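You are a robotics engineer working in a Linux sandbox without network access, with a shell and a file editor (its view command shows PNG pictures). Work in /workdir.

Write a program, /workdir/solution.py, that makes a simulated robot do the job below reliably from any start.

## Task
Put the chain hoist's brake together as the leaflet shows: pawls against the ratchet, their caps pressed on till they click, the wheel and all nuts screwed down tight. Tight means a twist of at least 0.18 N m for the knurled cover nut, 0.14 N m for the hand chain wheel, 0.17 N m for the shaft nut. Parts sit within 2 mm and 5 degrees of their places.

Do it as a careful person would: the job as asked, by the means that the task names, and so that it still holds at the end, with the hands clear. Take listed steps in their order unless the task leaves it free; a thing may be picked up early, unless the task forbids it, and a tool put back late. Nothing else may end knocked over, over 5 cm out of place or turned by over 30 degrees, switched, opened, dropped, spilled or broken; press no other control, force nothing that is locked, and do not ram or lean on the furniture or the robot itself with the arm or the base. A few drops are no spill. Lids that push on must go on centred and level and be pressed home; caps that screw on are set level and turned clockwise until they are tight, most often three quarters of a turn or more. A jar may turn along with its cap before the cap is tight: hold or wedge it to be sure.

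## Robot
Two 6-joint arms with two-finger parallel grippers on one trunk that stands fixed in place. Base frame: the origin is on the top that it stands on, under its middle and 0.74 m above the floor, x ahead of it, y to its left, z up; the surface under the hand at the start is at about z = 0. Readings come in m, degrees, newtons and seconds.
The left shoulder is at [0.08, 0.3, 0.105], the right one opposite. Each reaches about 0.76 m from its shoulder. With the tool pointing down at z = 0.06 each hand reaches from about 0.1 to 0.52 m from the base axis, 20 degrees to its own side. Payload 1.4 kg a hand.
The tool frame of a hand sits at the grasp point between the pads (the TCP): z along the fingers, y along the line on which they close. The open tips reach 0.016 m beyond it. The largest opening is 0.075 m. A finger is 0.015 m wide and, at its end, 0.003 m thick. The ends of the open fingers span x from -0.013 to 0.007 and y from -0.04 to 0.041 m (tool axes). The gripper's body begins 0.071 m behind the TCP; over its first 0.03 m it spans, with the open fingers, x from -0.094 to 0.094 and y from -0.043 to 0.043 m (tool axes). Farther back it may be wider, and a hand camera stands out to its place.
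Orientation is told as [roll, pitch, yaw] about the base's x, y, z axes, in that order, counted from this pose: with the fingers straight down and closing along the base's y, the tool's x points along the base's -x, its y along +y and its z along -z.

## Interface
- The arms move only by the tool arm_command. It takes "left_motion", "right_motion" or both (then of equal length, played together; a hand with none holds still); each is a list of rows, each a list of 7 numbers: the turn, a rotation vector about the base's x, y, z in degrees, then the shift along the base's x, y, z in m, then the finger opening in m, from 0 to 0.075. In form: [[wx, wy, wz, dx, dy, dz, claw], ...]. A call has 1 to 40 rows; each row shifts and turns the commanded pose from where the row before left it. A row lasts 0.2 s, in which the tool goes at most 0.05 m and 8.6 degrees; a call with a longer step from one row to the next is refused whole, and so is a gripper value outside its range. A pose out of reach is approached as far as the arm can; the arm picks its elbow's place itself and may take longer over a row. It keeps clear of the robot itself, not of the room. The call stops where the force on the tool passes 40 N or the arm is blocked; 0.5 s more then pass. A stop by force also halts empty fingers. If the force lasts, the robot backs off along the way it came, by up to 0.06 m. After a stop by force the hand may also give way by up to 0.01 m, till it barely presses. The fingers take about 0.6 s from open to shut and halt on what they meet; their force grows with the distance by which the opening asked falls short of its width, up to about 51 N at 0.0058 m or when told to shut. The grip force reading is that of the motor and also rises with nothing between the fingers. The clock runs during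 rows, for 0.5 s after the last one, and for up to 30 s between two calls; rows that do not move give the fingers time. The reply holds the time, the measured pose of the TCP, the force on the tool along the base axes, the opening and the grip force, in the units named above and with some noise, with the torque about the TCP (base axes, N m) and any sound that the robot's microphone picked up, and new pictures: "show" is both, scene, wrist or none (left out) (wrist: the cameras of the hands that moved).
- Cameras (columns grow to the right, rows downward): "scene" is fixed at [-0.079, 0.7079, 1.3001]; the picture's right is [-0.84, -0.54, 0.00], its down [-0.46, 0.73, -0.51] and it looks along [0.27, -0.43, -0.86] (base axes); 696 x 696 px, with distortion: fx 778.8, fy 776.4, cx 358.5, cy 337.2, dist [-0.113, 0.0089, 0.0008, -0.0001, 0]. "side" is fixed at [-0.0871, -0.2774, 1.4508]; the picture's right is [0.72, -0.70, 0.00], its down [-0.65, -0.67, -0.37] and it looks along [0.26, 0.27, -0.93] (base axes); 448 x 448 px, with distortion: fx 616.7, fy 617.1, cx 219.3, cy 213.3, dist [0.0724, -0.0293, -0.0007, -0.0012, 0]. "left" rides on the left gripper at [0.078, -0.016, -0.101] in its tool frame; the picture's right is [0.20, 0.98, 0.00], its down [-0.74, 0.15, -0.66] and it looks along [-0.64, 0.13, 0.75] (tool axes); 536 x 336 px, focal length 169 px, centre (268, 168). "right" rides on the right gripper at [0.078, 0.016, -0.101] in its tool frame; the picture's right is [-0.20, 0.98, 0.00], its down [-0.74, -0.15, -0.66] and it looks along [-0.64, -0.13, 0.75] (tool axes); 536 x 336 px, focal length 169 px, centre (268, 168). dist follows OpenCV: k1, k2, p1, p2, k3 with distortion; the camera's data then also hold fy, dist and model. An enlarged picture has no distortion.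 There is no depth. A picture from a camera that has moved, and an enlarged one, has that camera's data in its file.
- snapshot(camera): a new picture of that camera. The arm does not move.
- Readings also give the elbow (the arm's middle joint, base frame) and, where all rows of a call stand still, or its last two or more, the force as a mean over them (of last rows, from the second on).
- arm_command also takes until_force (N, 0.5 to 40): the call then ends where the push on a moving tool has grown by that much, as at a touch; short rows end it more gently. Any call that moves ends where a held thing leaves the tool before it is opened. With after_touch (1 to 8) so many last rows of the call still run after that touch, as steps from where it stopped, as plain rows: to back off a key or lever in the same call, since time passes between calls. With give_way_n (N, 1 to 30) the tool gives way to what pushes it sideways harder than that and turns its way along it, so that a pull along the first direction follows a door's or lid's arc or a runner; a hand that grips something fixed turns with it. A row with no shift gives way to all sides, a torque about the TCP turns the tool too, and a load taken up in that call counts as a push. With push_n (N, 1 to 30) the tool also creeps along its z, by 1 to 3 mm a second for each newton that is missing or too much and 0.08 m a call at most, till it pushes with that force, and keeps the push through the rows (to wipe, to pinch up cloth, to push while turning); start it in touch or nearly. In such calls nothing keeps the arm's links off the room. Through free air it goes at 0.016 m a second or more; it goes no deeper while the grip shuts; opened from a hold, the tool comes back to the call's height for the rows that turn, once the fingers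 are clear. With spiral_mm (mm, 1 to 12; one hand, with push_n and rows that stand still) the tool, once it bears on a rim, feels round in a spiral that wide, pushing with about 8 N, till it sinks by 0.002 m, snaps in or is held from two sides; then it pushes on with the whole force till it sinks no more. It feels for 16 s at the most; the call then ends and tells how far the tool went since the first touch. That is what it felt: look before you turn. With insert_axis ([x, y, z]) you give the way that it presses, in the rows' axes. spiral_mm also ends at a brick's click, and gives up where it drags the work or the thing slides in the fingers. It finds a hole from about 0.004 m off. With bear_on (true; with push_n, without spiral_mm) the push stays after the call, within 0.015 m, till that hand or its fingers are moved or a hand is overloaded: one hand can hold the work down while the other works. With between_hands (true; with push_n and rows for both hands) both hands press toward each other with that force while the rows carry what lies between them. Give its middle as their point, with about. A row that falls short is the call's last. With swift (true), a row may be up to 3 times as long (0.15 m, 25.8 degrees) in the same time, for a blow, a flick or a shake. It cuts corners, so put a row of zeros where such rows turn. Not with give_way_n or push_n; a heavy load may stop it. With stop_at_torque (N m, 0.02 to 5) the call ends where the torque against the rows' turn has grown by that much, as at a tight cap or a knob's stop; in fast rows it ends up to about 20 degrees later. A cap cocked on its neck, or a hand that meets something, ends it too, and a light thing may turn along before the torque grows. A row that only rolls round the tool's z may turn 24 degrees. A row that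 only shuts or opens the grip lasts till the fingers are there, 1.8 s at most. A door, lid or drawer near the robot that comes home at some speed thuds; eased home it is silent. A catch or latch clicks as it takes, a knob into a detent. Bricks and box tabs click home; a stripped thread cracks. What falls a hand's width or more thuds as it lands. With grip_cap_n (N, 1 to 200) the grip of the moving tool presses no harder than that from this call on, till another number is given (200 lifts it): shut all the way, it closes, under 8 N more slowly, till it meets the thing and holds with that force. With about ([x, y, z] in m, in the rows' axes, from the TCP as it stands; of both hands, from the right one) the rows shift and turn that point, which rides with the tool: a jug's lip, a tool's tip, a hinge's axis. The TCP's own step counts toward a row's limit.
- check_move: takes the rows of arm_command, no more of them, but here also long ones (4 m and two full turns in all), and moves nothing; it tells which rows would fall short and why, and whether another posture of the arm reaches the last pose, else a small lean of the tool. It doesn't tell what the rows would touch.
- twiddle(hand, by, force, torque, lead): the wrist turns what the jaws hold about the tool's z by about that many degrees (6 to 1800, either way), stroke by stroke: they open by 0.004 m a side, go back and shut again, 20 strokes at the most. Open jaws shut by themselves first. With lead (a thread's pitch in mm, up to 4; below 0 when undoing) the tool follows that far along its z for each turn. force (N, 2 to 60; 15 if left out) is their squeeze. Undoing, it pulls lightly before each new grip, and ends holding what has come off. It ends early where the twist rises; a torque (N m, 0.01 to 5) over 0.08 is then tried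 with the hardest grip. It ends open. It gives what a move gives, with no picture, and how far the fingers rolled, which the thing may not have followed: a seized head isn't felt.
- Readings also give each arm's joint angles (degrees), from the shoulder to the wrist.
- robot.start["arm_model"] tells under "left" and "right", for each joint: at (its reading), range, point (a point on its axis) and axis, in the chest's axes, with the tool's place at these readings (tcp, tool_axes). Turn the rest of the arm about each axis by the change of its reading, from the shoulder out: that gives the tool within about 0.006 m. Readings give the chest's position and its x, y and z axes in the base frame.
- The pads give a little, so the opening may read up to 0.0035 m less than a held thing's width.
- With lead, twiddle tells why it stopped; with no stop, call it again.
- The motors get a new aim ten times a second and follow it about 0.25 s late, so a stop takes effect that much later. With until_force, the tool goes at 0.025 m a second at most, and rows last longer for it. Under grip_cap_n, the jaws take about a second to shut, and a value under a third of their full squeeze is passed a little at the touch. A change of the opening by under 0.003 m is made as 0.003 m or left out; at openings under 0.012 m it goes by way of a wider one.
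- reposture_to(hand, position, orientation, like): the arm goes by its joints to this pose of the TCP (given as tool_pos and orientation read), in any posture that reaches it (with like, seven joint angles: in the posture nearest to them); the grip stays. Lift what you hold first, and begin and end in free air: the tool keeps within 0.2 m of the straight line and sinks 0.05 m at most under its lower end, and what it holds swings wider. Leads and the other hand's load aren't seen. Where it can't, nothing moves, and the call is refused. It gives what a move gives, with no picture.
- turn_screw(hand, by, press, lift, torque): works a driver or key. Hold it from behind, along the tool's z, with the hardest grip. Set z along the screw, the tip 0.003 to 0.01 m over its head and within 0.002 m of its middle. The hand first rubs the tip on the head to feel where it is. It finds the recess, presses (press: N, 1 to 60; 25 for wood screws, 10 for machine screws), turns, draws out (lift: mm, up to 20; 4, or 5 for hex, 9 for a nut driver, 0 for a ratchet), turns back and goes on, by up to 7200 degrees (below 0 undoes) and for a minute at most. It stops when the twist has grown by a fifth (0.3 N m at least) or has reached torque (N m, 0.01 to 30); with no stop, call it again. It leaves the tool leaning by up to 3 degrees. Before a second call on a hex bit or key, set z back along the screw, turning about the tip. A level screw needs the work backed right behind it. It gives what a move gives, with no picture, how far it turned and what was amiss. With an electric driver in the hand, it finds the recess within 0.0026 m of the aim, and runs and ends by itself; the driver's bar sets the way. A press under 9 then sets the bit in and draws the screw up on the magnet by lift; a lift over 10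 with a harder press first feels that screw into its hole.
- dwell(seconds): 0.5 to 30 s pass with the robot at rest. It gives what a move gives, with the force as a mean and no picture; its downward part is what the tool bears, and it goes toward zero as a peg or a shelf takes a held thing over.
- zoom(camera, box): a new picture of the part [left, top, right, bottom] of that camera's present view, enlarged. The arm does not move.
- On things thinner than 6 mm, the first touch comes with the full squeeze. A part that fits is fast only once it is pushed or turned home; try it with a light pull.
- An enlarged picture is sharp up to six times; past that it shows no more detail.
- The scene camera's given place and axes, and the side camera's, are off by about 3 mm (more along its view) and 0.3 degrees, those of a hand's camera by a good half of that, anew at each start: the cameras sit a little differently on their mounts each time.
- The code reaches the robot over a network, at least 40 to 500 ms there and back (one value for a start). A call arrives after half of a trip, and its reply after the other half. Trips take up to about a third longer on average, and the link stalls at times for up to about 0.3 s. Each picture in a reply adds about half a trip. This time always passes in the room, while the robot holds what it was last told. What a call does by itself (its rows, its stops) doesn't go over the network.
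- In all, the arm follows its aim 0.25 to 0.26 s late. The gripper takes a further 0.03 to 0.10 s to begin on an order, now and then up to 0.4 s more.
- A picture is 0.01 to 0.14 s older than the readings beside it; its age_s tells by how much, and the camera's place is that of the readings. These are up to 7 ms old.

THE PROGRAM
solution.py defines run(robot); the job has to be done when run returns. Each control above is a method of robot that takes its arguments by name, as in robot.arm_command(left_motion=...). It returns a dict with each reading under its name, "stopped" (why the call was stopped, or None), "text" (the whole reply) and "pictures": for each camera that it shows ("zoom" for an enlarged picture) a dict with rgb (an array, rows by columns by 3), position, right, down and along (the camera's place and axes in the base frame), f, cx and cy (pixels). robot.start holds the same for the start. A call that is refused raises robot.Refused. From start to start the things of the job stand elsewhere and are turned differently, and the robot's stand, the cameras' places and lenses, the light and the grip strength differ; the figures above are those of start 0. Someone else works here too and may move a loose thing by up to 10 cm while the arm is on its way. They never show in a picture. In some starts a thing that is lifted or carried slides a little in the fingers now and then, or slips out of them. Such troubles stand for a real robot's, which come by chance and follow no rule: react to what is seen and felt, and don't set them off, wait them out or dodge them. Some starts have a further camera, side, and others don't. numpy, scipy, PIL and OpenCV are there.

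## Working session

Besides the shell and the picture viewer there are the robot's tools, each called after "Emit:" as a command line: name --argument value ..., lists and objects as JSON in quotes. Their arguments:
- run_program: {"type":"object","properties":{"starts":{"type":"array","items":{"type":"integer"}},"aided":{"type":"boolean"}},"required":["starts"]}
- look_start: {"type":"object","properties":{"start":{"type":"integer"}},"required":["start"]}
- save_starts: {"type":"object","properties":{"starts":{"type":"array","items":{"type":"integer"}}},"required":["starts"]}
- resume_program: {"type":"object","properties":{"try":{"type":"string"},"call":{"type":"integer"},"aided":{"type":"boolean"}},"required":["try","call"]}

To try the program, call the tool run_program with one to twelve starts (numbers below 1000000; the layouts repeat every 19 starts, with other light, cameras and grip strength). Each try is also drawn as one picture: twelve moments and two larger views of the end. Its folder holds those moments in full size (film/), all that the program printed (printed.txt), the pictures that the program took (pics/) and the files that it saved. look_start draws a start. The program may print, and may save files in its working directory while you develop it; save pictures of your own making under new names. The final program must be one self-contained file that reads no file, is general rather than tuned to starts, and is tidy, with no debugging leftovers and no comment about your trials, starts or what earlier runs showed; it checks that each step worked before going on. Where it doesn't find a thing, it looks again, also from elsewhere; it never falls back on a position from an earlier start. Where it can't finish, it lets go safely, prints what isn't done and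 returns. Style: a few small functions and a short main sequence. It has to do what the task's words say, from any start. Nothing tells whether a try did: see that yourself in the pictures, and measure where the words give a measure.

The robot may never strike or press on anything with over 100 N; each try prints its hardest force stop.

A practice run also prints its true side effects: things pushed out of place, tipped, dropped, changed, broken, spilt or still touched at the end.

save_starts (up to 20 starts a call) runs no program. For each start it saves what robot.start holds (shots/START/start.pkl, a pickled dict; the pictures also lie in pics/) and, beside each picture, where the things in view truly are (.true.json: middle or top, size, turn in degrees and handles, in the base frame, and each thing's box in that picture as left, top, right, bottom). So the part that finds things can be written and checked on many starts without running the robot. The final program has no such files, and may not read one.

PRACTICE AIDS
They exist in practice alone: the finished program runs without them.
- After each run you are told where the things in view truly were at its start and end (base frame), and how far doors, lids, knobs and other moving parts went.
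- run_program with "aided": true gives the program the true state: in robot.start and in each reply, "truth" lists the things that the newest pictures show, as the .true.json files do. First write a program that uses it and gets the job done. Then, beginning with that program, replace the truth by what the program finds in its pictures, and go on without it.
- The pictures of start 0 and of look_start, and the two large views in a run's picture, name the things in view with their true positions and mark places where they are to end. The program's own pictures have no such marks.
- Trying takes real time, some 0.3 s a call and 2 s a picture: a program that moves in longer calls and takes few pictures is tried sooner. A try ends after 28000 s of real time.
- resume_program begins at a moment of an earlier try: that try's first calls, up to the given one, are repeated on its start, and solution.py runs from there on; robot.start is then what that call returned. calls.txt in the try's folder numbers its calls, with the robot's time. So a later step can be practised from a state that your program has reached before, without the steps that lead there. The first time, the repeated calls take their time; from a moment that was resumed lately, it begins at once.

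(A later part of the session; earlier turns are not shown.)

View /tmp/a.png

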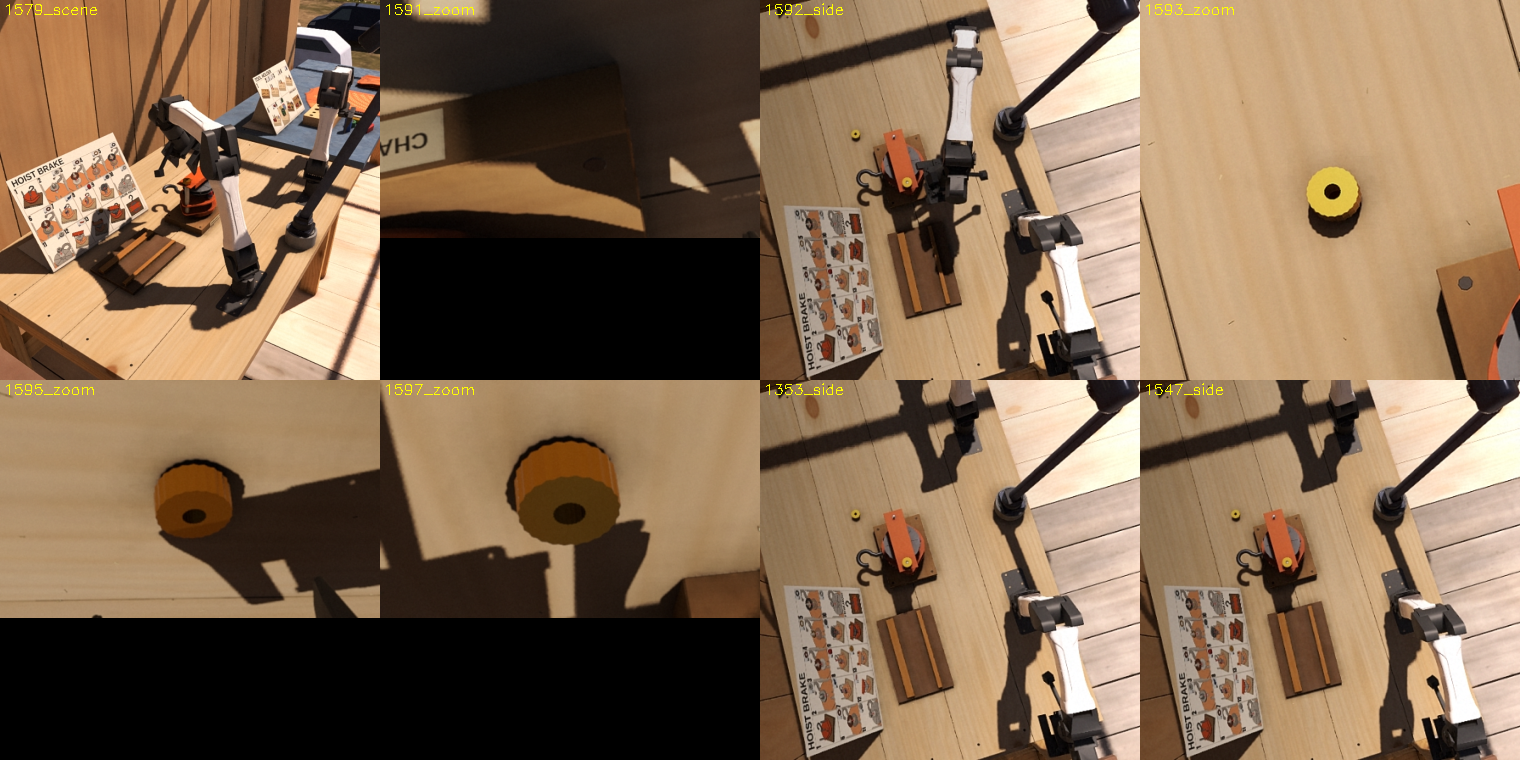

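```bash
cd /workdir; cat src/c_vision.py; cat /tmp/retry_driver.py; cat dev/driver.py
```

```text
# ---------------------------------------------------------------- fitting models to pictures

COARSE, FINE = (1.5, 1, 0.6, 0.4, 0.25), (0.65, 0.4, 0.25)


class View:
    """A picture, the pose of its camera, the solids that may stand in its way, and the tint it gives the table."""

    def __init__(self, picture, pose=None, screens=(), table=None):
        self.lens = np.array([[picture["f"], 0, picture["cx"]],
                              [0, picture.get("fy", picture["f"]), picture["cy"]], [0, 0, 1]])
        self.distortion = np.array(picture.get("dist", np.zeros(5)))
        self.rgb = cv2.undistort(picture["rgb"], self.lens, self.distortion) if "dist" in picture else picture["rgb"]
        self.pose = camera_pose(picture) if pose is None else pose
        self.screens = list(screens)
        self.image = cv2.GaussianBlur(self.rgb.astype(np.float32), (0, 0), 0.7)
        self.size = np.array(self.rgb.shape[1::-1])
        self.fields = {}
        if table is not None:
            self.table = table

    def pixels(self, points):
        seen = apply(inv(self.pose), points)
        return seen[..., :2] / seen[..., 2:].clip(1) * self.lens.diagonal()[:2] + self.lens[:2, 2] - 0.5

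    def shows(self, pixels):
        return ((pixels > 2) & (pixels < self.size - 3)).all(-1)

    def scale(self, pose):
        """Pixels per mm at a pose."""
        return self.lens[0, 0] / max((inv(self.pose) @ pose)[2, 3], 30)

    @cached_property
    def table(self):
        points = grid(10, (100, 520), (-500, 500))[:, :3, 3]
        pixels = self.pixels(points[unscreened(points, self)])
        colours = lookup(self.image, pixels[self.shows(pixels)])
        return np.median(tint_of(colours[colours.sum(1) >= np.median(colours.sum(1))]), 0)

    def resemblance(self, tint):
        """How much each pixel has a tint, under each of the lights."""
        if tint not in self.fields:
            off = norm(tint_of(self.image)[:, :, None] - (self.table + tint + LIGHTS).astype(np.float32), axis=3)
            self.fields[tint] = np.exp(-0.5 * (off / (0.11 + 0.17 * norm(tint))) ** 2)
        return self.fields[tint]

    def edge_field(self, blur):
        """Edge strength times the doubled direction of the gradient."""
        blur = round(max(blur, 0.5), 1)
        if blur not in self.fields:
            image = np.log(self.image + 25)
            gx, gy = (cv2.Sobel(image, cv2.CV_32F, i, 1 - i, scale=1 / 8) for i in (1, 0))
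            xx, yy, xy = (gx * gx).sum(2), (gy * gy).sum(2), (gx * gy).sum(2)
            doubled = np.dstack([xx - yy, 2 * xy]) / (xx + yy + 0.05 ** 2)[..., None]
            self.fields[blur] = cv2.GaussianBlur(doubled, (0, 0), blur)
        return self.fields[blur]


def camera_pose(picture):
    pose = shift(*1000 * np.array(picture["position"]))
    axes = np.column_stack([picture["right"], picture["down"], picture["along"]])
    pose[:3, :3] = Rotation.from_matrix(axes).as_matrix()
    return pose


def enlarge(robot, camera, whole, point, radius):
    """Zooms in on a point, given the camera's whole view."""
    focus, centre = whole.lens.diagonal()[:2], whole.lens[:2, 2]
    offset = (whole.pixels(point) - centre) / focus
    offset *= 1 + whole.distortion[0] * (offset @ offset) + whole.distortion[1] * (offset @ offset) ** 2
    half = whole.size / 2 * np.clip(2 * radius * whole.scale(shift(*point)) / whole.size[1], 1 / 6, 1)
    middle = np.clip(offset * focus + centre, half, whole.size - half)
    box = [int(round(side)) for side in (*middle - half, *middle + half)]
    return View(robot.zoom(camera=camera, box=box)["pictures"]["zoom"], whole.pose, whole.screens, whole.table)


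def grid(step, xs, ys=(-660, 660)):
    return shift(*(axis.ravel() for axis in np.meshgrid(np.arange(*xs, step), np.arange(*ys, step))))


def tint_of(colours):
    logs = np.log(colours + 8)
    return logs[..., ::2] - logs[..., 1:2]


def lookup(image, pixels):
    columns, rows = np.moveaxis(np.round(pixels).astype(int), -1, 0)
    return image[rows.clip(0, image.shape[0] - 1), columns.clip(0, image.shape[1] - 1)]


def sample(image, pixels):
    return cv2.remap(image, pixels.astype(np.float32), None, cv2.INTER_LINEAR)


def hidden(points, eye, planes):
    """Which points a convex solid, given by its planes, hides from the eye."""
    near, far = points @ planes[:, :3].T + planes[:, 3], planes[:, :3] @ eye + planes[:, 3]
    crossing = near / np.where(near == far, 1e-9, near - far)
    enter = np.where(near > 0, np.where(far > 0, np.inf, crossing), 0).max(1)
    leave = np.where((near <= 0) & (far > 0), crossing, 1).min(1)
    return enter < leave


def unscreened(points, view):
    seen = np.ones(len(points), bool)
    for planes in view.screens:
        seen &= ~hidden(points, view.pose[:3, 3], planes)
    return seen


def outline(model, pose, view):
    """Points on the edges of a model that the view can see, and their directions, in the model's frame."""
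    eye = apply(inv(pose), view.pose[:3, 3])
    edges = [solid.edges(eye) for solid in model]
    points, along = (np.vstack(column) for column in zip(*edges))
    owner = np.repeat(np.arange(len(model)), [len(e[0]) for e in edges])
    seen = unscreened(apply(pose, points), view)
    for i, solid in enumerate(model):
        if solid.opaque:
            seen &= (owner == i) | ~hidden(points, eye, solid.planes + [0, 0, 0, 0.3])
    return points[seen], along[seen]


def projected(view, poses, points, along):
    """Pixels of edge points, the edges' directions there, and pixels per mm along them."""
    pixels = view.pixels(apply(poses, points))
    direction = (view.pixels(apply(poses, points + 0.1 * along)) - pixels) * 10
    length = norm(direction, axis=-1, keepdims=True) + 1e-9
    return pixels, direction / length, length[..., 0]


def edges_across(view, pixels, direction, reach):
    """Offsets and weights of the strongest picture edges on a line across each model edge."""
    step = max(0.5, reach / 24)
    offsets = np.arange(-int(reach / step) - 2, int(reach / step) + 3) * step
    line = pixels[:, None] + (direction[:, ::-1] * [1, -1])[:, None] * offsets[:, None]
    profile = sum(sample(view.image, line + k * direction[:, None]) for k in (-1.5, 0, 1.5)) / 3
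    slope = np.gradient(profile, offsets, axis=1)
    steep, contrast = norm(slope, axis=2), norm(slope / (profile + 25), axis=2)[:, 1:-1]
    left, middle, right = steep[:, :-2], steep[:, 1:-1], steep[:, 2:]
    at = offsets[1:-1] + step * np.clip(0.5 * (left - right) / np.minimum(left - 2 * middle + right, -1e-9), -.5, .5)
    weight = ((middle >= left) & (middle > right)) * contrast ** 2 / (contrast ** 2 + 0.04 ** 2)
    weight *= np.sqrt(contrast / contrast.max(1, keepdims=True).clip(1e-6))
    best = np.argsort(-weight, 1)[:, :4]
    return np.take_along_axis(at, best, 1), np.take_along_axis(weight, best, 1)


def edge_equations(model, pose, view, tolerance):
    points, along = outline(model, pose, view)
    pixels, direction, length = projected(view, pose, points, along)
    inside = view.shows(pixels)
    if inside.sum() < 5:
        return None
    points, pixels, direction = points[inside], pixels[inside], direction[inside]
    to_camera = inv(view.pose) @ pose
    seen = apply(to_camera, points)
    zoom = view.lens[0, 0] / seen[:, 2]
    spread = max(0.6, tolerance * np.median(zoom))
    at, weight = edges_across(view, pixels, direction, 3 * spread + 1)
    normal = direction[:, ::-1] * [1, -1]
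    pull = np.c_[normal, -(normal * seen[:, :2]).sum(1) / seen[:, 2]] * zoom[:, None] @ to_camera[:3, :3] / spread
    return np.c_[np.radians(np.cross(points, pull)), pull], at / spread, weight, np.minimum(1, length[inside] / zoom)


@dataclass
class Fit:
    pose: np.ndarray
    score: float = 0.0
    certainty: np.ndarray = None

    def __lt__(self, other):
        return self.score < other.score


def fit(model, view, guess, spread, tolerances=COARSE, start=None):
    """Pulls a model's edges onto the picture's edges. The spread is that of the guess, in the model's frame."""
    found = Fit(guess if start is None else start)
    prior = np.diag(1 / np.square(spread))
    for tolerance in tolerances:
        equations = edge_equations(model, found.pose, view, tolerance)
        if not equations:
            return Fit(found.pose)
        slopes, at, weight, length = equations
        back, step = prior @ untwist(inv(guess) @ found.pose), np.zeros(6)
        for _ in range(10):
            match = weight * np.exp(-0.5 * (at - (slopes @ step)[:, None]) ** 2)
            total = match.sum(1)
            trust = length * total / (total + 0.3) / 4
            certainty = slopes.T @ (slopes * trust[:, None])
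            step = np.linalg.solve(prior + certainty, slopes.T @ (trust * (match * at).sum(1) / (total + 1e-9)) - back)
        found = Fit(found.pose @ twist(step), match.max(1) @ length / (length.sum() + 3), certainty)
    return found


def likeness(model, view, poses, blur):
    """A quick score of how well the model's outline lies on edges, for many similar poses."""
    points, along = outline(model, poses[0], view)
    if len(points) < 5:
        return np.zeros(len(poses))
    every = max(1, len(points) // 150)
    pixels, direction, _ = projected(view, poses, points[::every], along[::every])
    edge, (dx, dy) = sample(view.edge_field(blur), pixels), np.moveaxis(direction, -1, 0)
    return -(edge[..., 0] * (dx * dx - dy * dy) + edge[..., 1] * 2 * dx * dy).mean(1)


def search(model, view, guess, spread, pivot=None, count=1500):
    """The few most promising poses around a guess. They are spread about the pivot, or the guess itself."""
    pivot = guess if pivot is None else pivot
    steps = random.normal(size=(count, 6)) * spread
    steps[0] = 0
    blur = np.clip(0.25 * max(spread[3:]) * view.scale(guess), 1.5, 12)
    for narrowing in (0.3, 0.12, 0.05):
        poses = pivot @ twist(steps) @ inv(pivot) @ guess
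        best = np.argsort(-likeness(model, view, poses, blur))[:30]
        steps = np.repeat(steps[best], count // 30, 0)
        steps += random.normal(size=steps.shape) * spread * narrowing
        blur = max(1.2, 0.55 * blur)
    return poses[best[:12:3]]


def best_fit(model, view, guess, spread, pivot=None):
    spread = np.asarray(spread, float)
    loose = spread if pivot is None else [5, 5, 5, 30, 30, 30]
    starts = search(model, view, guess, spread, pivot)
    trials = [(COARSE, guess), (COARSE, starts[0]), *((FINE, start) for start in starts)]
    return max(fit(model, view, guess, loose, *trial) for trial in trials)


def turned_fit(model, view, pose, spread):
    """The fit of a model that stands in a pose, but at the other turn that looks best."""
    others = pose @ turn("z", np.arange(30, 331, 10))
    return fit(model, view, max(others, key=lambda other: likeness(model, view, other[None], 1.5)[0]), spread)


def part_fit(kind, view, guess, spread):
    """The best fit of a part near a guess. It counts less where the picture lacks the part's tint."""
    found, (points, tint) = best_fit(kind.model, view, guess, spread), kind.body
    points = apply(found.pose, points)
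    pixels = view.pixels(points)
    match = lookup(view.resemblance(tint), pixels[view.shows(pixels) & unscreened(points, view)]).max(1)
    found.score *= min(1, 0.45 + 2.75 * (match.sum() + 0.1) / (len(match) + 0.5))
    return found


def fallen_fit(kind, view, guess, doubt, solids):
    """The best fit of a part that may lie as guessed or there in any other way: most likely flat, but else leaning."""
    place, fits = kind.place(guess), []
    stances = [inv(place) @ guess, *kind.stances]
    for stance, (lean, rise, odds) in itertools.product(stances, ((1, 2, 1), (12, 2 + doubt / 2, 0.9))):
        spread = np.sqrt(np.square([[lean, lean, 20], [doubt, doubt, rise]]) @ np.square(stance[:3, :3])).ravel()
        fits.append(part_fit(kind, view, place @ stance, spread))
        fits[-1].score *= odds * plausibility(kind, view, fits[-1].pose, solids)
    return max(fits)


def plausibility(kind, view, pose, solids):
    """A factor that is low for a pose in which a part would be hidden, a mere line, afloat, or inside something."""
    bounds, body, eye = kind.bounds(pose), apply(pose, kind.body[0]), apply(inv(pose), view.pose[:3, 3])
    stout = kind.height > 7 and kind.radius < 60
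    in_sight = min(unscreened(body, view).mean(), 2.5 * abs(eye[2]) / norm(eye) + stout)
    afloat = min(bounds[:, 2].min(), clearance(bounds[None], 0, solids)[0])
    sunk = -np.median(np.minimum(body[:, 2], clearance(body[:, None], 0, solids)))
    return min(1, 0.4 + in_sight) * np.exp(-(max(0, afloat - 3, sunk - 1) / 7) ** 2)


import sys; sys.path.insert(0,'/workdir/dev')
import dbg, core, pickle
from dbg import *
CASES={391:('050_start391',3,253),147:('043_start147',3,314),14:('041_start14',3,268),151:('043_start151',4,426)}
def run(robot):
    r,k,n=CASES[start_no()]
    b=dbg.load(robot,f'/workdir/runs/{r}/ck_{k}.pkl')
    b.robot.n=n
    for a in b.arms:
        a.note(robot.start);a.command=a.reading;a.opening=a.width
        if not hasattr(a,'caution'): a.caution=0
    b.busy=list(b.arms)
    step=core.STEPS[k];part=[p for p in b.parts if p.kind is step.kind and p.fitted][-1]
    part=max([p for p in b.parts if p.kind is step.kind and p.fitted],key=lambda p:p.pose[2,3]);part.fitted=False
    carry=Carry(0,b.arms[0],part,shift(),part.pose.copy()); carry.goal[:3,3]=step.goal(b)[:3,3]
    b.carry=carry;b.step=step
    try:
        for s in core.STEPS[k:5]: core.persist(4,core.fit_part,b,s)
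    except Trouble: pass
import sys; sys.path.insert(0,'/workdir/dev')
import dbg, core
def run(robot):
    core.run(dbg.begin(robot))
```

```bash
cd /workdir; grep -n "def look" -B1 -A16 src/d_arm.py; grep -n "def find_fingers" -A28 src/d_arm.py; cat dev/dbg.py; grep -n "class Kind" -A75 src/b_models.py
```

```text
111-
112:    def look(self, point, radius):
113-        """An enlarged picture of what lies around a point."""
114-        whole = View(self.picture, self.camera(), self.screens(), self.table)
115-        return enlarge(self.robot, self.side, whole, point, radius)
116-
117-    def aim(self):
118-        """The true pose that the present command stands for."""
119-        return self.frames(solve(inv(self.foot) @ self.command))[-1]
120-
121-    def can_reach(self, poses, margin=1):
122-        return leeway(self.motors_for(poses)) > margin
123-
124-    def objection(self, step, opening):
125-        """What the robot has to say of a move, without making it."""
126-        rows = [[*step[:3] / 6, *step[3:] / 6000, opening / 1000]] * 6
127-        return self.robot.check_move(**{self.side + "_motion": rows})["text"]
128-
92:    def find_fingers(self):
93-        """Corrects the camera's mount from where it sees the fingertips."""
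94-        view = self.look(apply(self.tool, np.array([0, 0, 3.0])), 38)
95-        view.screens = []
96-        found = best_fit(finger_outlines(self.width), view, self.tool, [.15, .15, .15, 2, 2, 2])
97-        if found.score > 0.5:
98-            self.mount = inv(found.pose) @ self.tool @ self.mount
99-            self.doubt[15:18, 15:18] = 0.3 ** 2 * np.eye(3)
100-        return found.score > 0.5
101-
102-    def screens(self):
103-        return [ConvexHull(apply(self.tool, corners)).equations - [0, 0, 0, 1.5] for corners in hand_solids(self.width)]
104-
105-    def bulk(self):
106-        """Rough screens for the whole arm."""
107-        joints = [frame[:3, 3] for frame in (*self.frames(self.motors)[:4], self.tool @ shift(-44, 0, -90))]
108-        cube = np.array(list(itertools.product((-36, 36), repeat=3)))
109-        links = [ConvexHull(np.vstack([a + cube, b + cube])).equations for a, b in zip(joints, joints[1:])]
110-        return links + self.screens()
111-
112-    def look(self, point, radius):
113-        """An enlarged picture of what lies around a point."""
114-        whole = View(self.picture, self.camera(), self.screens(), self.table)
115-        return enlarge(self.robot, self.side, whole, point, radius)
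116-
117-    def aim(self):
118-        """The true pose that the present command stands for."""
119-        return self.frames(solve(inv(self.foot) @ self.command))[-1]
120-
import pickle,time,os,sys
from core import *
import core
np.set_printoptions(precision=2,suppress=True,linewidth=170)
HOISTS={**{k:(360,50,0) for k in (0,5,6,11,12,15,16,17)},**{k:(360,150,0) for k in (1,2,9)},3:(310,100,0),**{k:(360,-150,0) for k in (4,7,14)},8:(360,-100,0),13:(310,0,0),18:(360,200,-45),10:(355,140,-45)}
def layout(): return int(os.getcwd().split('start')[-1].split('_')[0])%19
def hoist_pose(k): x,y,a=HOISTS[k];return shift(x,y)@turn('z',a)
def tp(p,yaw,tilt): return shift(*p)@turn('z',yaw)@turn('y',-tilt)@DOWN
def draw(view,model,pose,k=1,col=(0,255,0),im=None):
    if im is None: im=cv2.resize((255*(view.rgb/255)**0.7).astype(np.uint8),None,fx=k,fy=k,interpolation=cv2.INTER_CUBIC)
    P,t=outline(model,pose,view);uv=view.pixels(apply(pose,P))
    for u,v in (uv[view.shows(uv)]+0.5)*k-0.5: cv2.circle(im,(int(u*8),int(v*8)),6,col,-1,cv2.LINE_AA,3)
    return im
def sheet(ims,cols,f='/tmp/a.png'):
    H=max(i.shape[0] for i in ims);W=max(i.shape[1] for i in ims)
    ims=[np.pad(i,((0,H-i.shape[0]),(0,W-i.shape[1]),(0,0))) for i in ims]
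    while len(ims)%cols: ims.append(ims[0]*0)
    cv2.imwrite(f,np.vstack([np.hstack(ims[i:i+cols]) for i in range(0,len(ims),cols)])[...,::-1])
def jgo(arm,T,**k):
    q=arm.motors_for(T);assert leeway(q)>0,q
    n=int(np.abs(q-arm.motors).max()/4)+2
    return arm.run(np.linspace(arm.motors,q,n)[1:],**k)
def slim(v):
    return dict(rgb=v.rgb,f=v.lens[0,0],fy=v.lens[1,1],cx=v.lens[0,2],cy=v.lens[1,2]),v.pose,v.screens
KINDS={k.name:k for k in (HOIST,REST,LEAFLET,HUB,DISC,BUSH,RATCHET,PAWL,CAP,WHEEL,WASHER,SHAFT_NUT,GUARD,COVER_NUT)}
def truth_pose(t):
    T=shift(*(np.array(t['centre'][:2])*1000),t['foot_top_z'][0]*1000)@turn('z',t['yaw'])
    return T@shift(-7.5,-8.2) if t['name']=='pawl' else T
def start_truth(s):
    import glob,json
    T={}
    for f in glob.glob(f'/workdir/shots/{s}/pics/*.true.json'):
        for t in json.load(open(f))['things']: T[t['name'],tuple(t['centre'])]=t
    return list(T.values())
class Rb:
    def __init__(s,k): s.start=pickle.load(open(f'/workdir/shots/{k}/start.pkl','rb'))
STD=('chest','time_s')+tuple(f'{a}_{b}' for a in ('left','right') for b in ('tool_pos','orientation','contact_force','torque','width','finger_force','joint','elbow','mean'))+('left joints allow','right joints allow')
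def start_no(): return int(os.getcwd().split('start')[-1].split('_')[0])
class Spy:
    """counts calls, logs"""
    def __init__(s,robot,n=0): s.r=robot;s.start=robot.start;s.Refused=robot.Refused;s.n=n;s.truth=robot.start.get('truth');s.t=0
    def __getattr__(s,name):
        if name.startswith('__'): raise AttributeError(name)
        def f(**k):
            r=getattr(s.r,name)(**k);s.n+=1;s.t=r.get('time_s',s.t)
            if r.get('truth') and name!='arm_command': s.truth=r['truth']
            if name=='arm_command':
                side='left' if 'left_motion' in k else 'right';m=np.array(k[side+'_motion'])
                extra=[l for l in r['text'].split('\n') if not l.startswith(STD)]
                print(s.n,s.t,side[0],len(m),(m[:,:6].sum(0)*[1,1,1,1e3,1e3,1e3]).round(1).tolist(),round(m[-1,6]*1e3,1),{a:b for a,b in k.items() if 'motion' not in a},'->',(np.array(r[side+'_tool_pos'])*1e3).round(1).tolist(),'F',r[side+'_contact_force'],'M',r[side+'_torque'],'w',round(r[side+'_width']*1e3,1),r[side+'_finger_force'],' '.join(extra)[:200],file=CALLS,flush=True)
            return r
        return f
LOG=CALLS=None;SPY=None
def begin(robot,n=0):
    global LOG,CALLS,SPY
    LOG=open('dev.txt','w');CALLS=open('moves.txt','w');os.makedirs('tr',exist_ok=True);SPY=Spy(robot,n);core.trace=trace_;return SPY
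def log(*a): print(SPY.n,SPY.t,*a,file=LOG,flush=True);print('#',*a,file=CALLS,flush=True)
def trace_(what,arm=None,view=None,model=None,found=None,guess=None,*more):
    if view is None and model is not None:
        b=model
        if found is None and what!='SURVEYED': return log(what)
        if what=='SURVEYED':
            log(what,'hoist',b.hoist[:2,3],round(yaw_of(b.hoist),1));T=[t for t in SPY.start.get('truth') or []]
            for p in b.parts:
                c=[(norm(truth_pose(t)[:2,3]-p.pose[:2,3]),t) for t in T if t['name']==p.kind.name]
                log('   ',p.kind.name,p.pose[:3,3],round(yaw_of(p.pose)),*([] if not c else ['err',p.pose[:2,3]-truth_pose(min(c,key=lambda x:x[0])[1])[:2,3]]))
        elif SPY.start.get('truth'):
            b.robot.snapshot(camera='scene');n=found.kind.name
            log(what,n,[(t['centre'],t['yaw'],t['tilt'],t['foot_top_z']) for t in SPY.truth if t['name']==n] if what!='DONE' else tru(b,n)+(tru(b,'pawl') if n=='pawl cap' else []))
        else: log(what,found.kind.name)
        if what.startswith('TROUBLE'):
            if b.carry: cv2.imwrite(f'tr/{SPY.n:04d}_TROUBLE_w.jpg',b.carry.arm.look(b.carry.pose[:3,3],70).rgb[...,::-1])
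            p=SPY.start['pictures'].get('scene') or SPY.r.snapshot(camera='scene')['pictures']['scene'];z=enlarge(b.robot,'scene',View(p),b.carry.pose[:3,3] if b.carry else b.hoist[:3,3],200)
            cv2.imwrite(f'tr/{SPY.n:04d}_TROUBLE_s.jpg',z.rgb[...,::-1])
        else: save(b,what if what=='SURVEYED' else str([i for i,s in enumerate(core.STEPS) if s is found][0]))
        return
    if view is None: return log(what,*([] if arm is None else [arm.side,'w',round(arm.width,1),arm.reply['stopped'] and arm.reply['stopped'][:70]]))
    log(what,arm.side if arm else '',round(found.score,2),untwist(inv(guess)@found.pose),found.pose[:3,3],*[round(m,2) if isinstance(m,float) else m for m in more])
    cv2.imwrite(f'tr/{SPY.n:04d}_{what}.jpg',draw(view,model,found.pose)[...,::-1])
    if what!='exact': pickle.dump((what,slim(view),model,found,guess,arm and arm.motors,arm and arm.side,arm and arm.tool),open(f'tr/{SPY.n:04d}_{what}.pkl','wb'))
def peek(bench,name,point=None,radius=95,cams=('scene','side')):
    for c in cams:
        p=bench.pics[c];z=enlarge(bench.robot,c,View(p),bench.hoist[:3,3]+[0,0,120] if point is None else point,radius,p['dist'])
        cv2.imwrite(f'tr/{SPY.n:04d}_{name}_{c}.jpg',(255*(z['rgb'][...,::-1]/255)**0.7).astype(np.uint8))
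    for t in SPY.truth or []:
        if norm(np.array(t['centre'][:2])*1e3-bench.hoist[:2,3])<100: log('  truth',t['name'],t['centre'],t['yaw'],t['tilt'],t['foot_top_z'])
def save(bench,name):
    r=bench.robot;bench.robot=None;fv=bench.first_views;bench.first_views={}
    for a in bench.arms: a.robot=None
    pickle.dump((bench,SPY.n),open(f'ck_{name}.pkl','wb'));print('CHECKPOINT',name,SPY.n,file=CALLS)
    bench.robot=r;bench.first_views=fv
    for a in bench.arms: a.robot=r
def load(robot,f):
    bench,n=pickle.load(open(f,'rb'));r=begin(robot,n);bench.robot=r
    for a in bench.arms: a.robot=r
    for p in bench.parts: p.kind=KINDS[p.kind.name]
    return bench
def aided_bench(robot):
    b=Bench(begin(robot));b.pics=robot.start['pictures'];b.hoist=hoist_pose(layout());TT=robot.start['truth']
    b.parts=[Part(KINDS[t['name']],truth_pose(t)) for t in TT if t['name'] in KINDS]
    b.fixtures=[x.placed(b.hoist) for x in HOIST+HOIST_STAND+HOIST_ROOM]+[x.placed(truth_pose(t)) for t in TT if 'rest' in t['name'] for x in REST]
    for a in b.arms: log('fingers',a.find_fingers())
    return b

def tiles(b,cam='scene',n=3):
    p=b.pics[cam];H,W=p['rgb'].shape[:2];out=[]
    for i in range(n):
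        for j in range(n):
            x0,y0=j*W*0.7/(n-1),i*H*0.7/(n-1)
            out.append(b.robot.zoom(camera=cam,box=[int(x0),int(y0),int(x0+0.3*W),int(y0+0.3*H)])['pictures']['zoom'])
    return out
def by_truth(b,part):
    for a in b.arms[:1]: b.robot.snapshot(camera='scene')
    others=[p for p in b.parts if p.kind is part.kind and p is not part]
    c=[t for t in SPY.truth if t['name']==part.kind.name and all(norm(truth_pose(t)[:2,3]-p.pose[:2,3])>10 or abs(truth_pose(t)[2,3]-p.pose[2,3])>5 for p in others)]
    log('by_truth',c)
    if c: part.pose=truth_pose(c[0])
def tru(b,name):
    return [(t['centre'],t['yaw'],t['tilt'],t['foot_top_z']) for t in SPY.truth or [] if t['name']==name and norm(np.array(t['centre'][:2])*1e3-b.hoist[:2,3])<100]
138:class Kind:
139-    """What a part looks like and how it is held: by faces so far apart, about a level, with the tips so high,
140-    from these sides and so far off its middle. After a fall it may be tipped by one of the falls."""
141-    name: str
142-    model: list
143-    width: float
144-    level: float
145-    tips: float
146-    yaws: np.ndarray = field(default_factory=lambda: np.arange(0, 360, 10))
147-    period: float = 0
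148-    offsets: np.ndarray = 0
149-    falls: tuple = ()
150-
151-    @property
152-    def height(self):
153-        return max(solid.top for solid in self.model)
154-
155-    @property
156-    def radius(self):
157-        return max(norm(solid.corners, axis=1).max() for solid in self.model)
158-
159-    @property
160-    def hole(self):
161-        return max(solid.radius for solid in self.model if not solid.opaque)
162-
163-    @property
164-    def round(self):
165-        return len(self.yaws) > 6
166-
167-    @property
168-    def room(self):
169-        return [solid for solid in self.model if solid.opaque]
170-
171-    @property
172-    def footprint(self):
173-        return np.vstack([np.insert(solid.rim[::4], 2, 0, 1) for solid in self.model])
174-
175-    @property
176-    def body(self):
177-        """Points inside it, and their tint."""
178-        solid = next(solid for solid in self.model if solid.tint)
179-        return solid.face - [0, 0, min(4, (solid.top - solid.bottom) / 2)], solid.tint
180-
181-    @property
182-    def turns(self):
183-        return np.arange(0, self.period or 1, 12 if self.radius > 60 else 90)
184-
185-    @property
186-    def stances(self):
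187-        """The ways in which it may lie on a place."""
188-        flat = range(0, self.period, 45) if self.period else [0] if self.round else [0, 30]
189-        poses = np.array([turn("z", yaw) @ fall @ shift(z=-self.height / 2) for fall in (shift(), *self.falls)
190-                          for yaw in (range(0, 360, 45 if self.period else 30) if abs(fall[2, 2]) < 0.5 else flat)])
191-        return shift(z=-self.lowest(poses)) @ poses
192-
193-    def bounds(self, pose):
194-        return apply(pose, np.vstack([self.footprint, self.footprint + [0, 0, self.height]]))
195-
196-    def lowest(self, pose):
197-        return self.bounds(pose)[..., 2].min(-1)
198-
199-    def place(self, pose):
200-        """The place under its middle on which it lies."""
201-        return shift(*apply(pose, np.array([0, 0, self.height / 2]))[:2], self.lowest(pose))
202-
203-
204-@dataclass(eq=False)
205-class Fixture:
206-    """What a thing that stays in its place looks like, the room that it takes up, and how it may be turned."""
207-    name: str
208-    model: list
209-    room: list
210-    radius: float
211-    turns: np.ndarray
212-
213-
```

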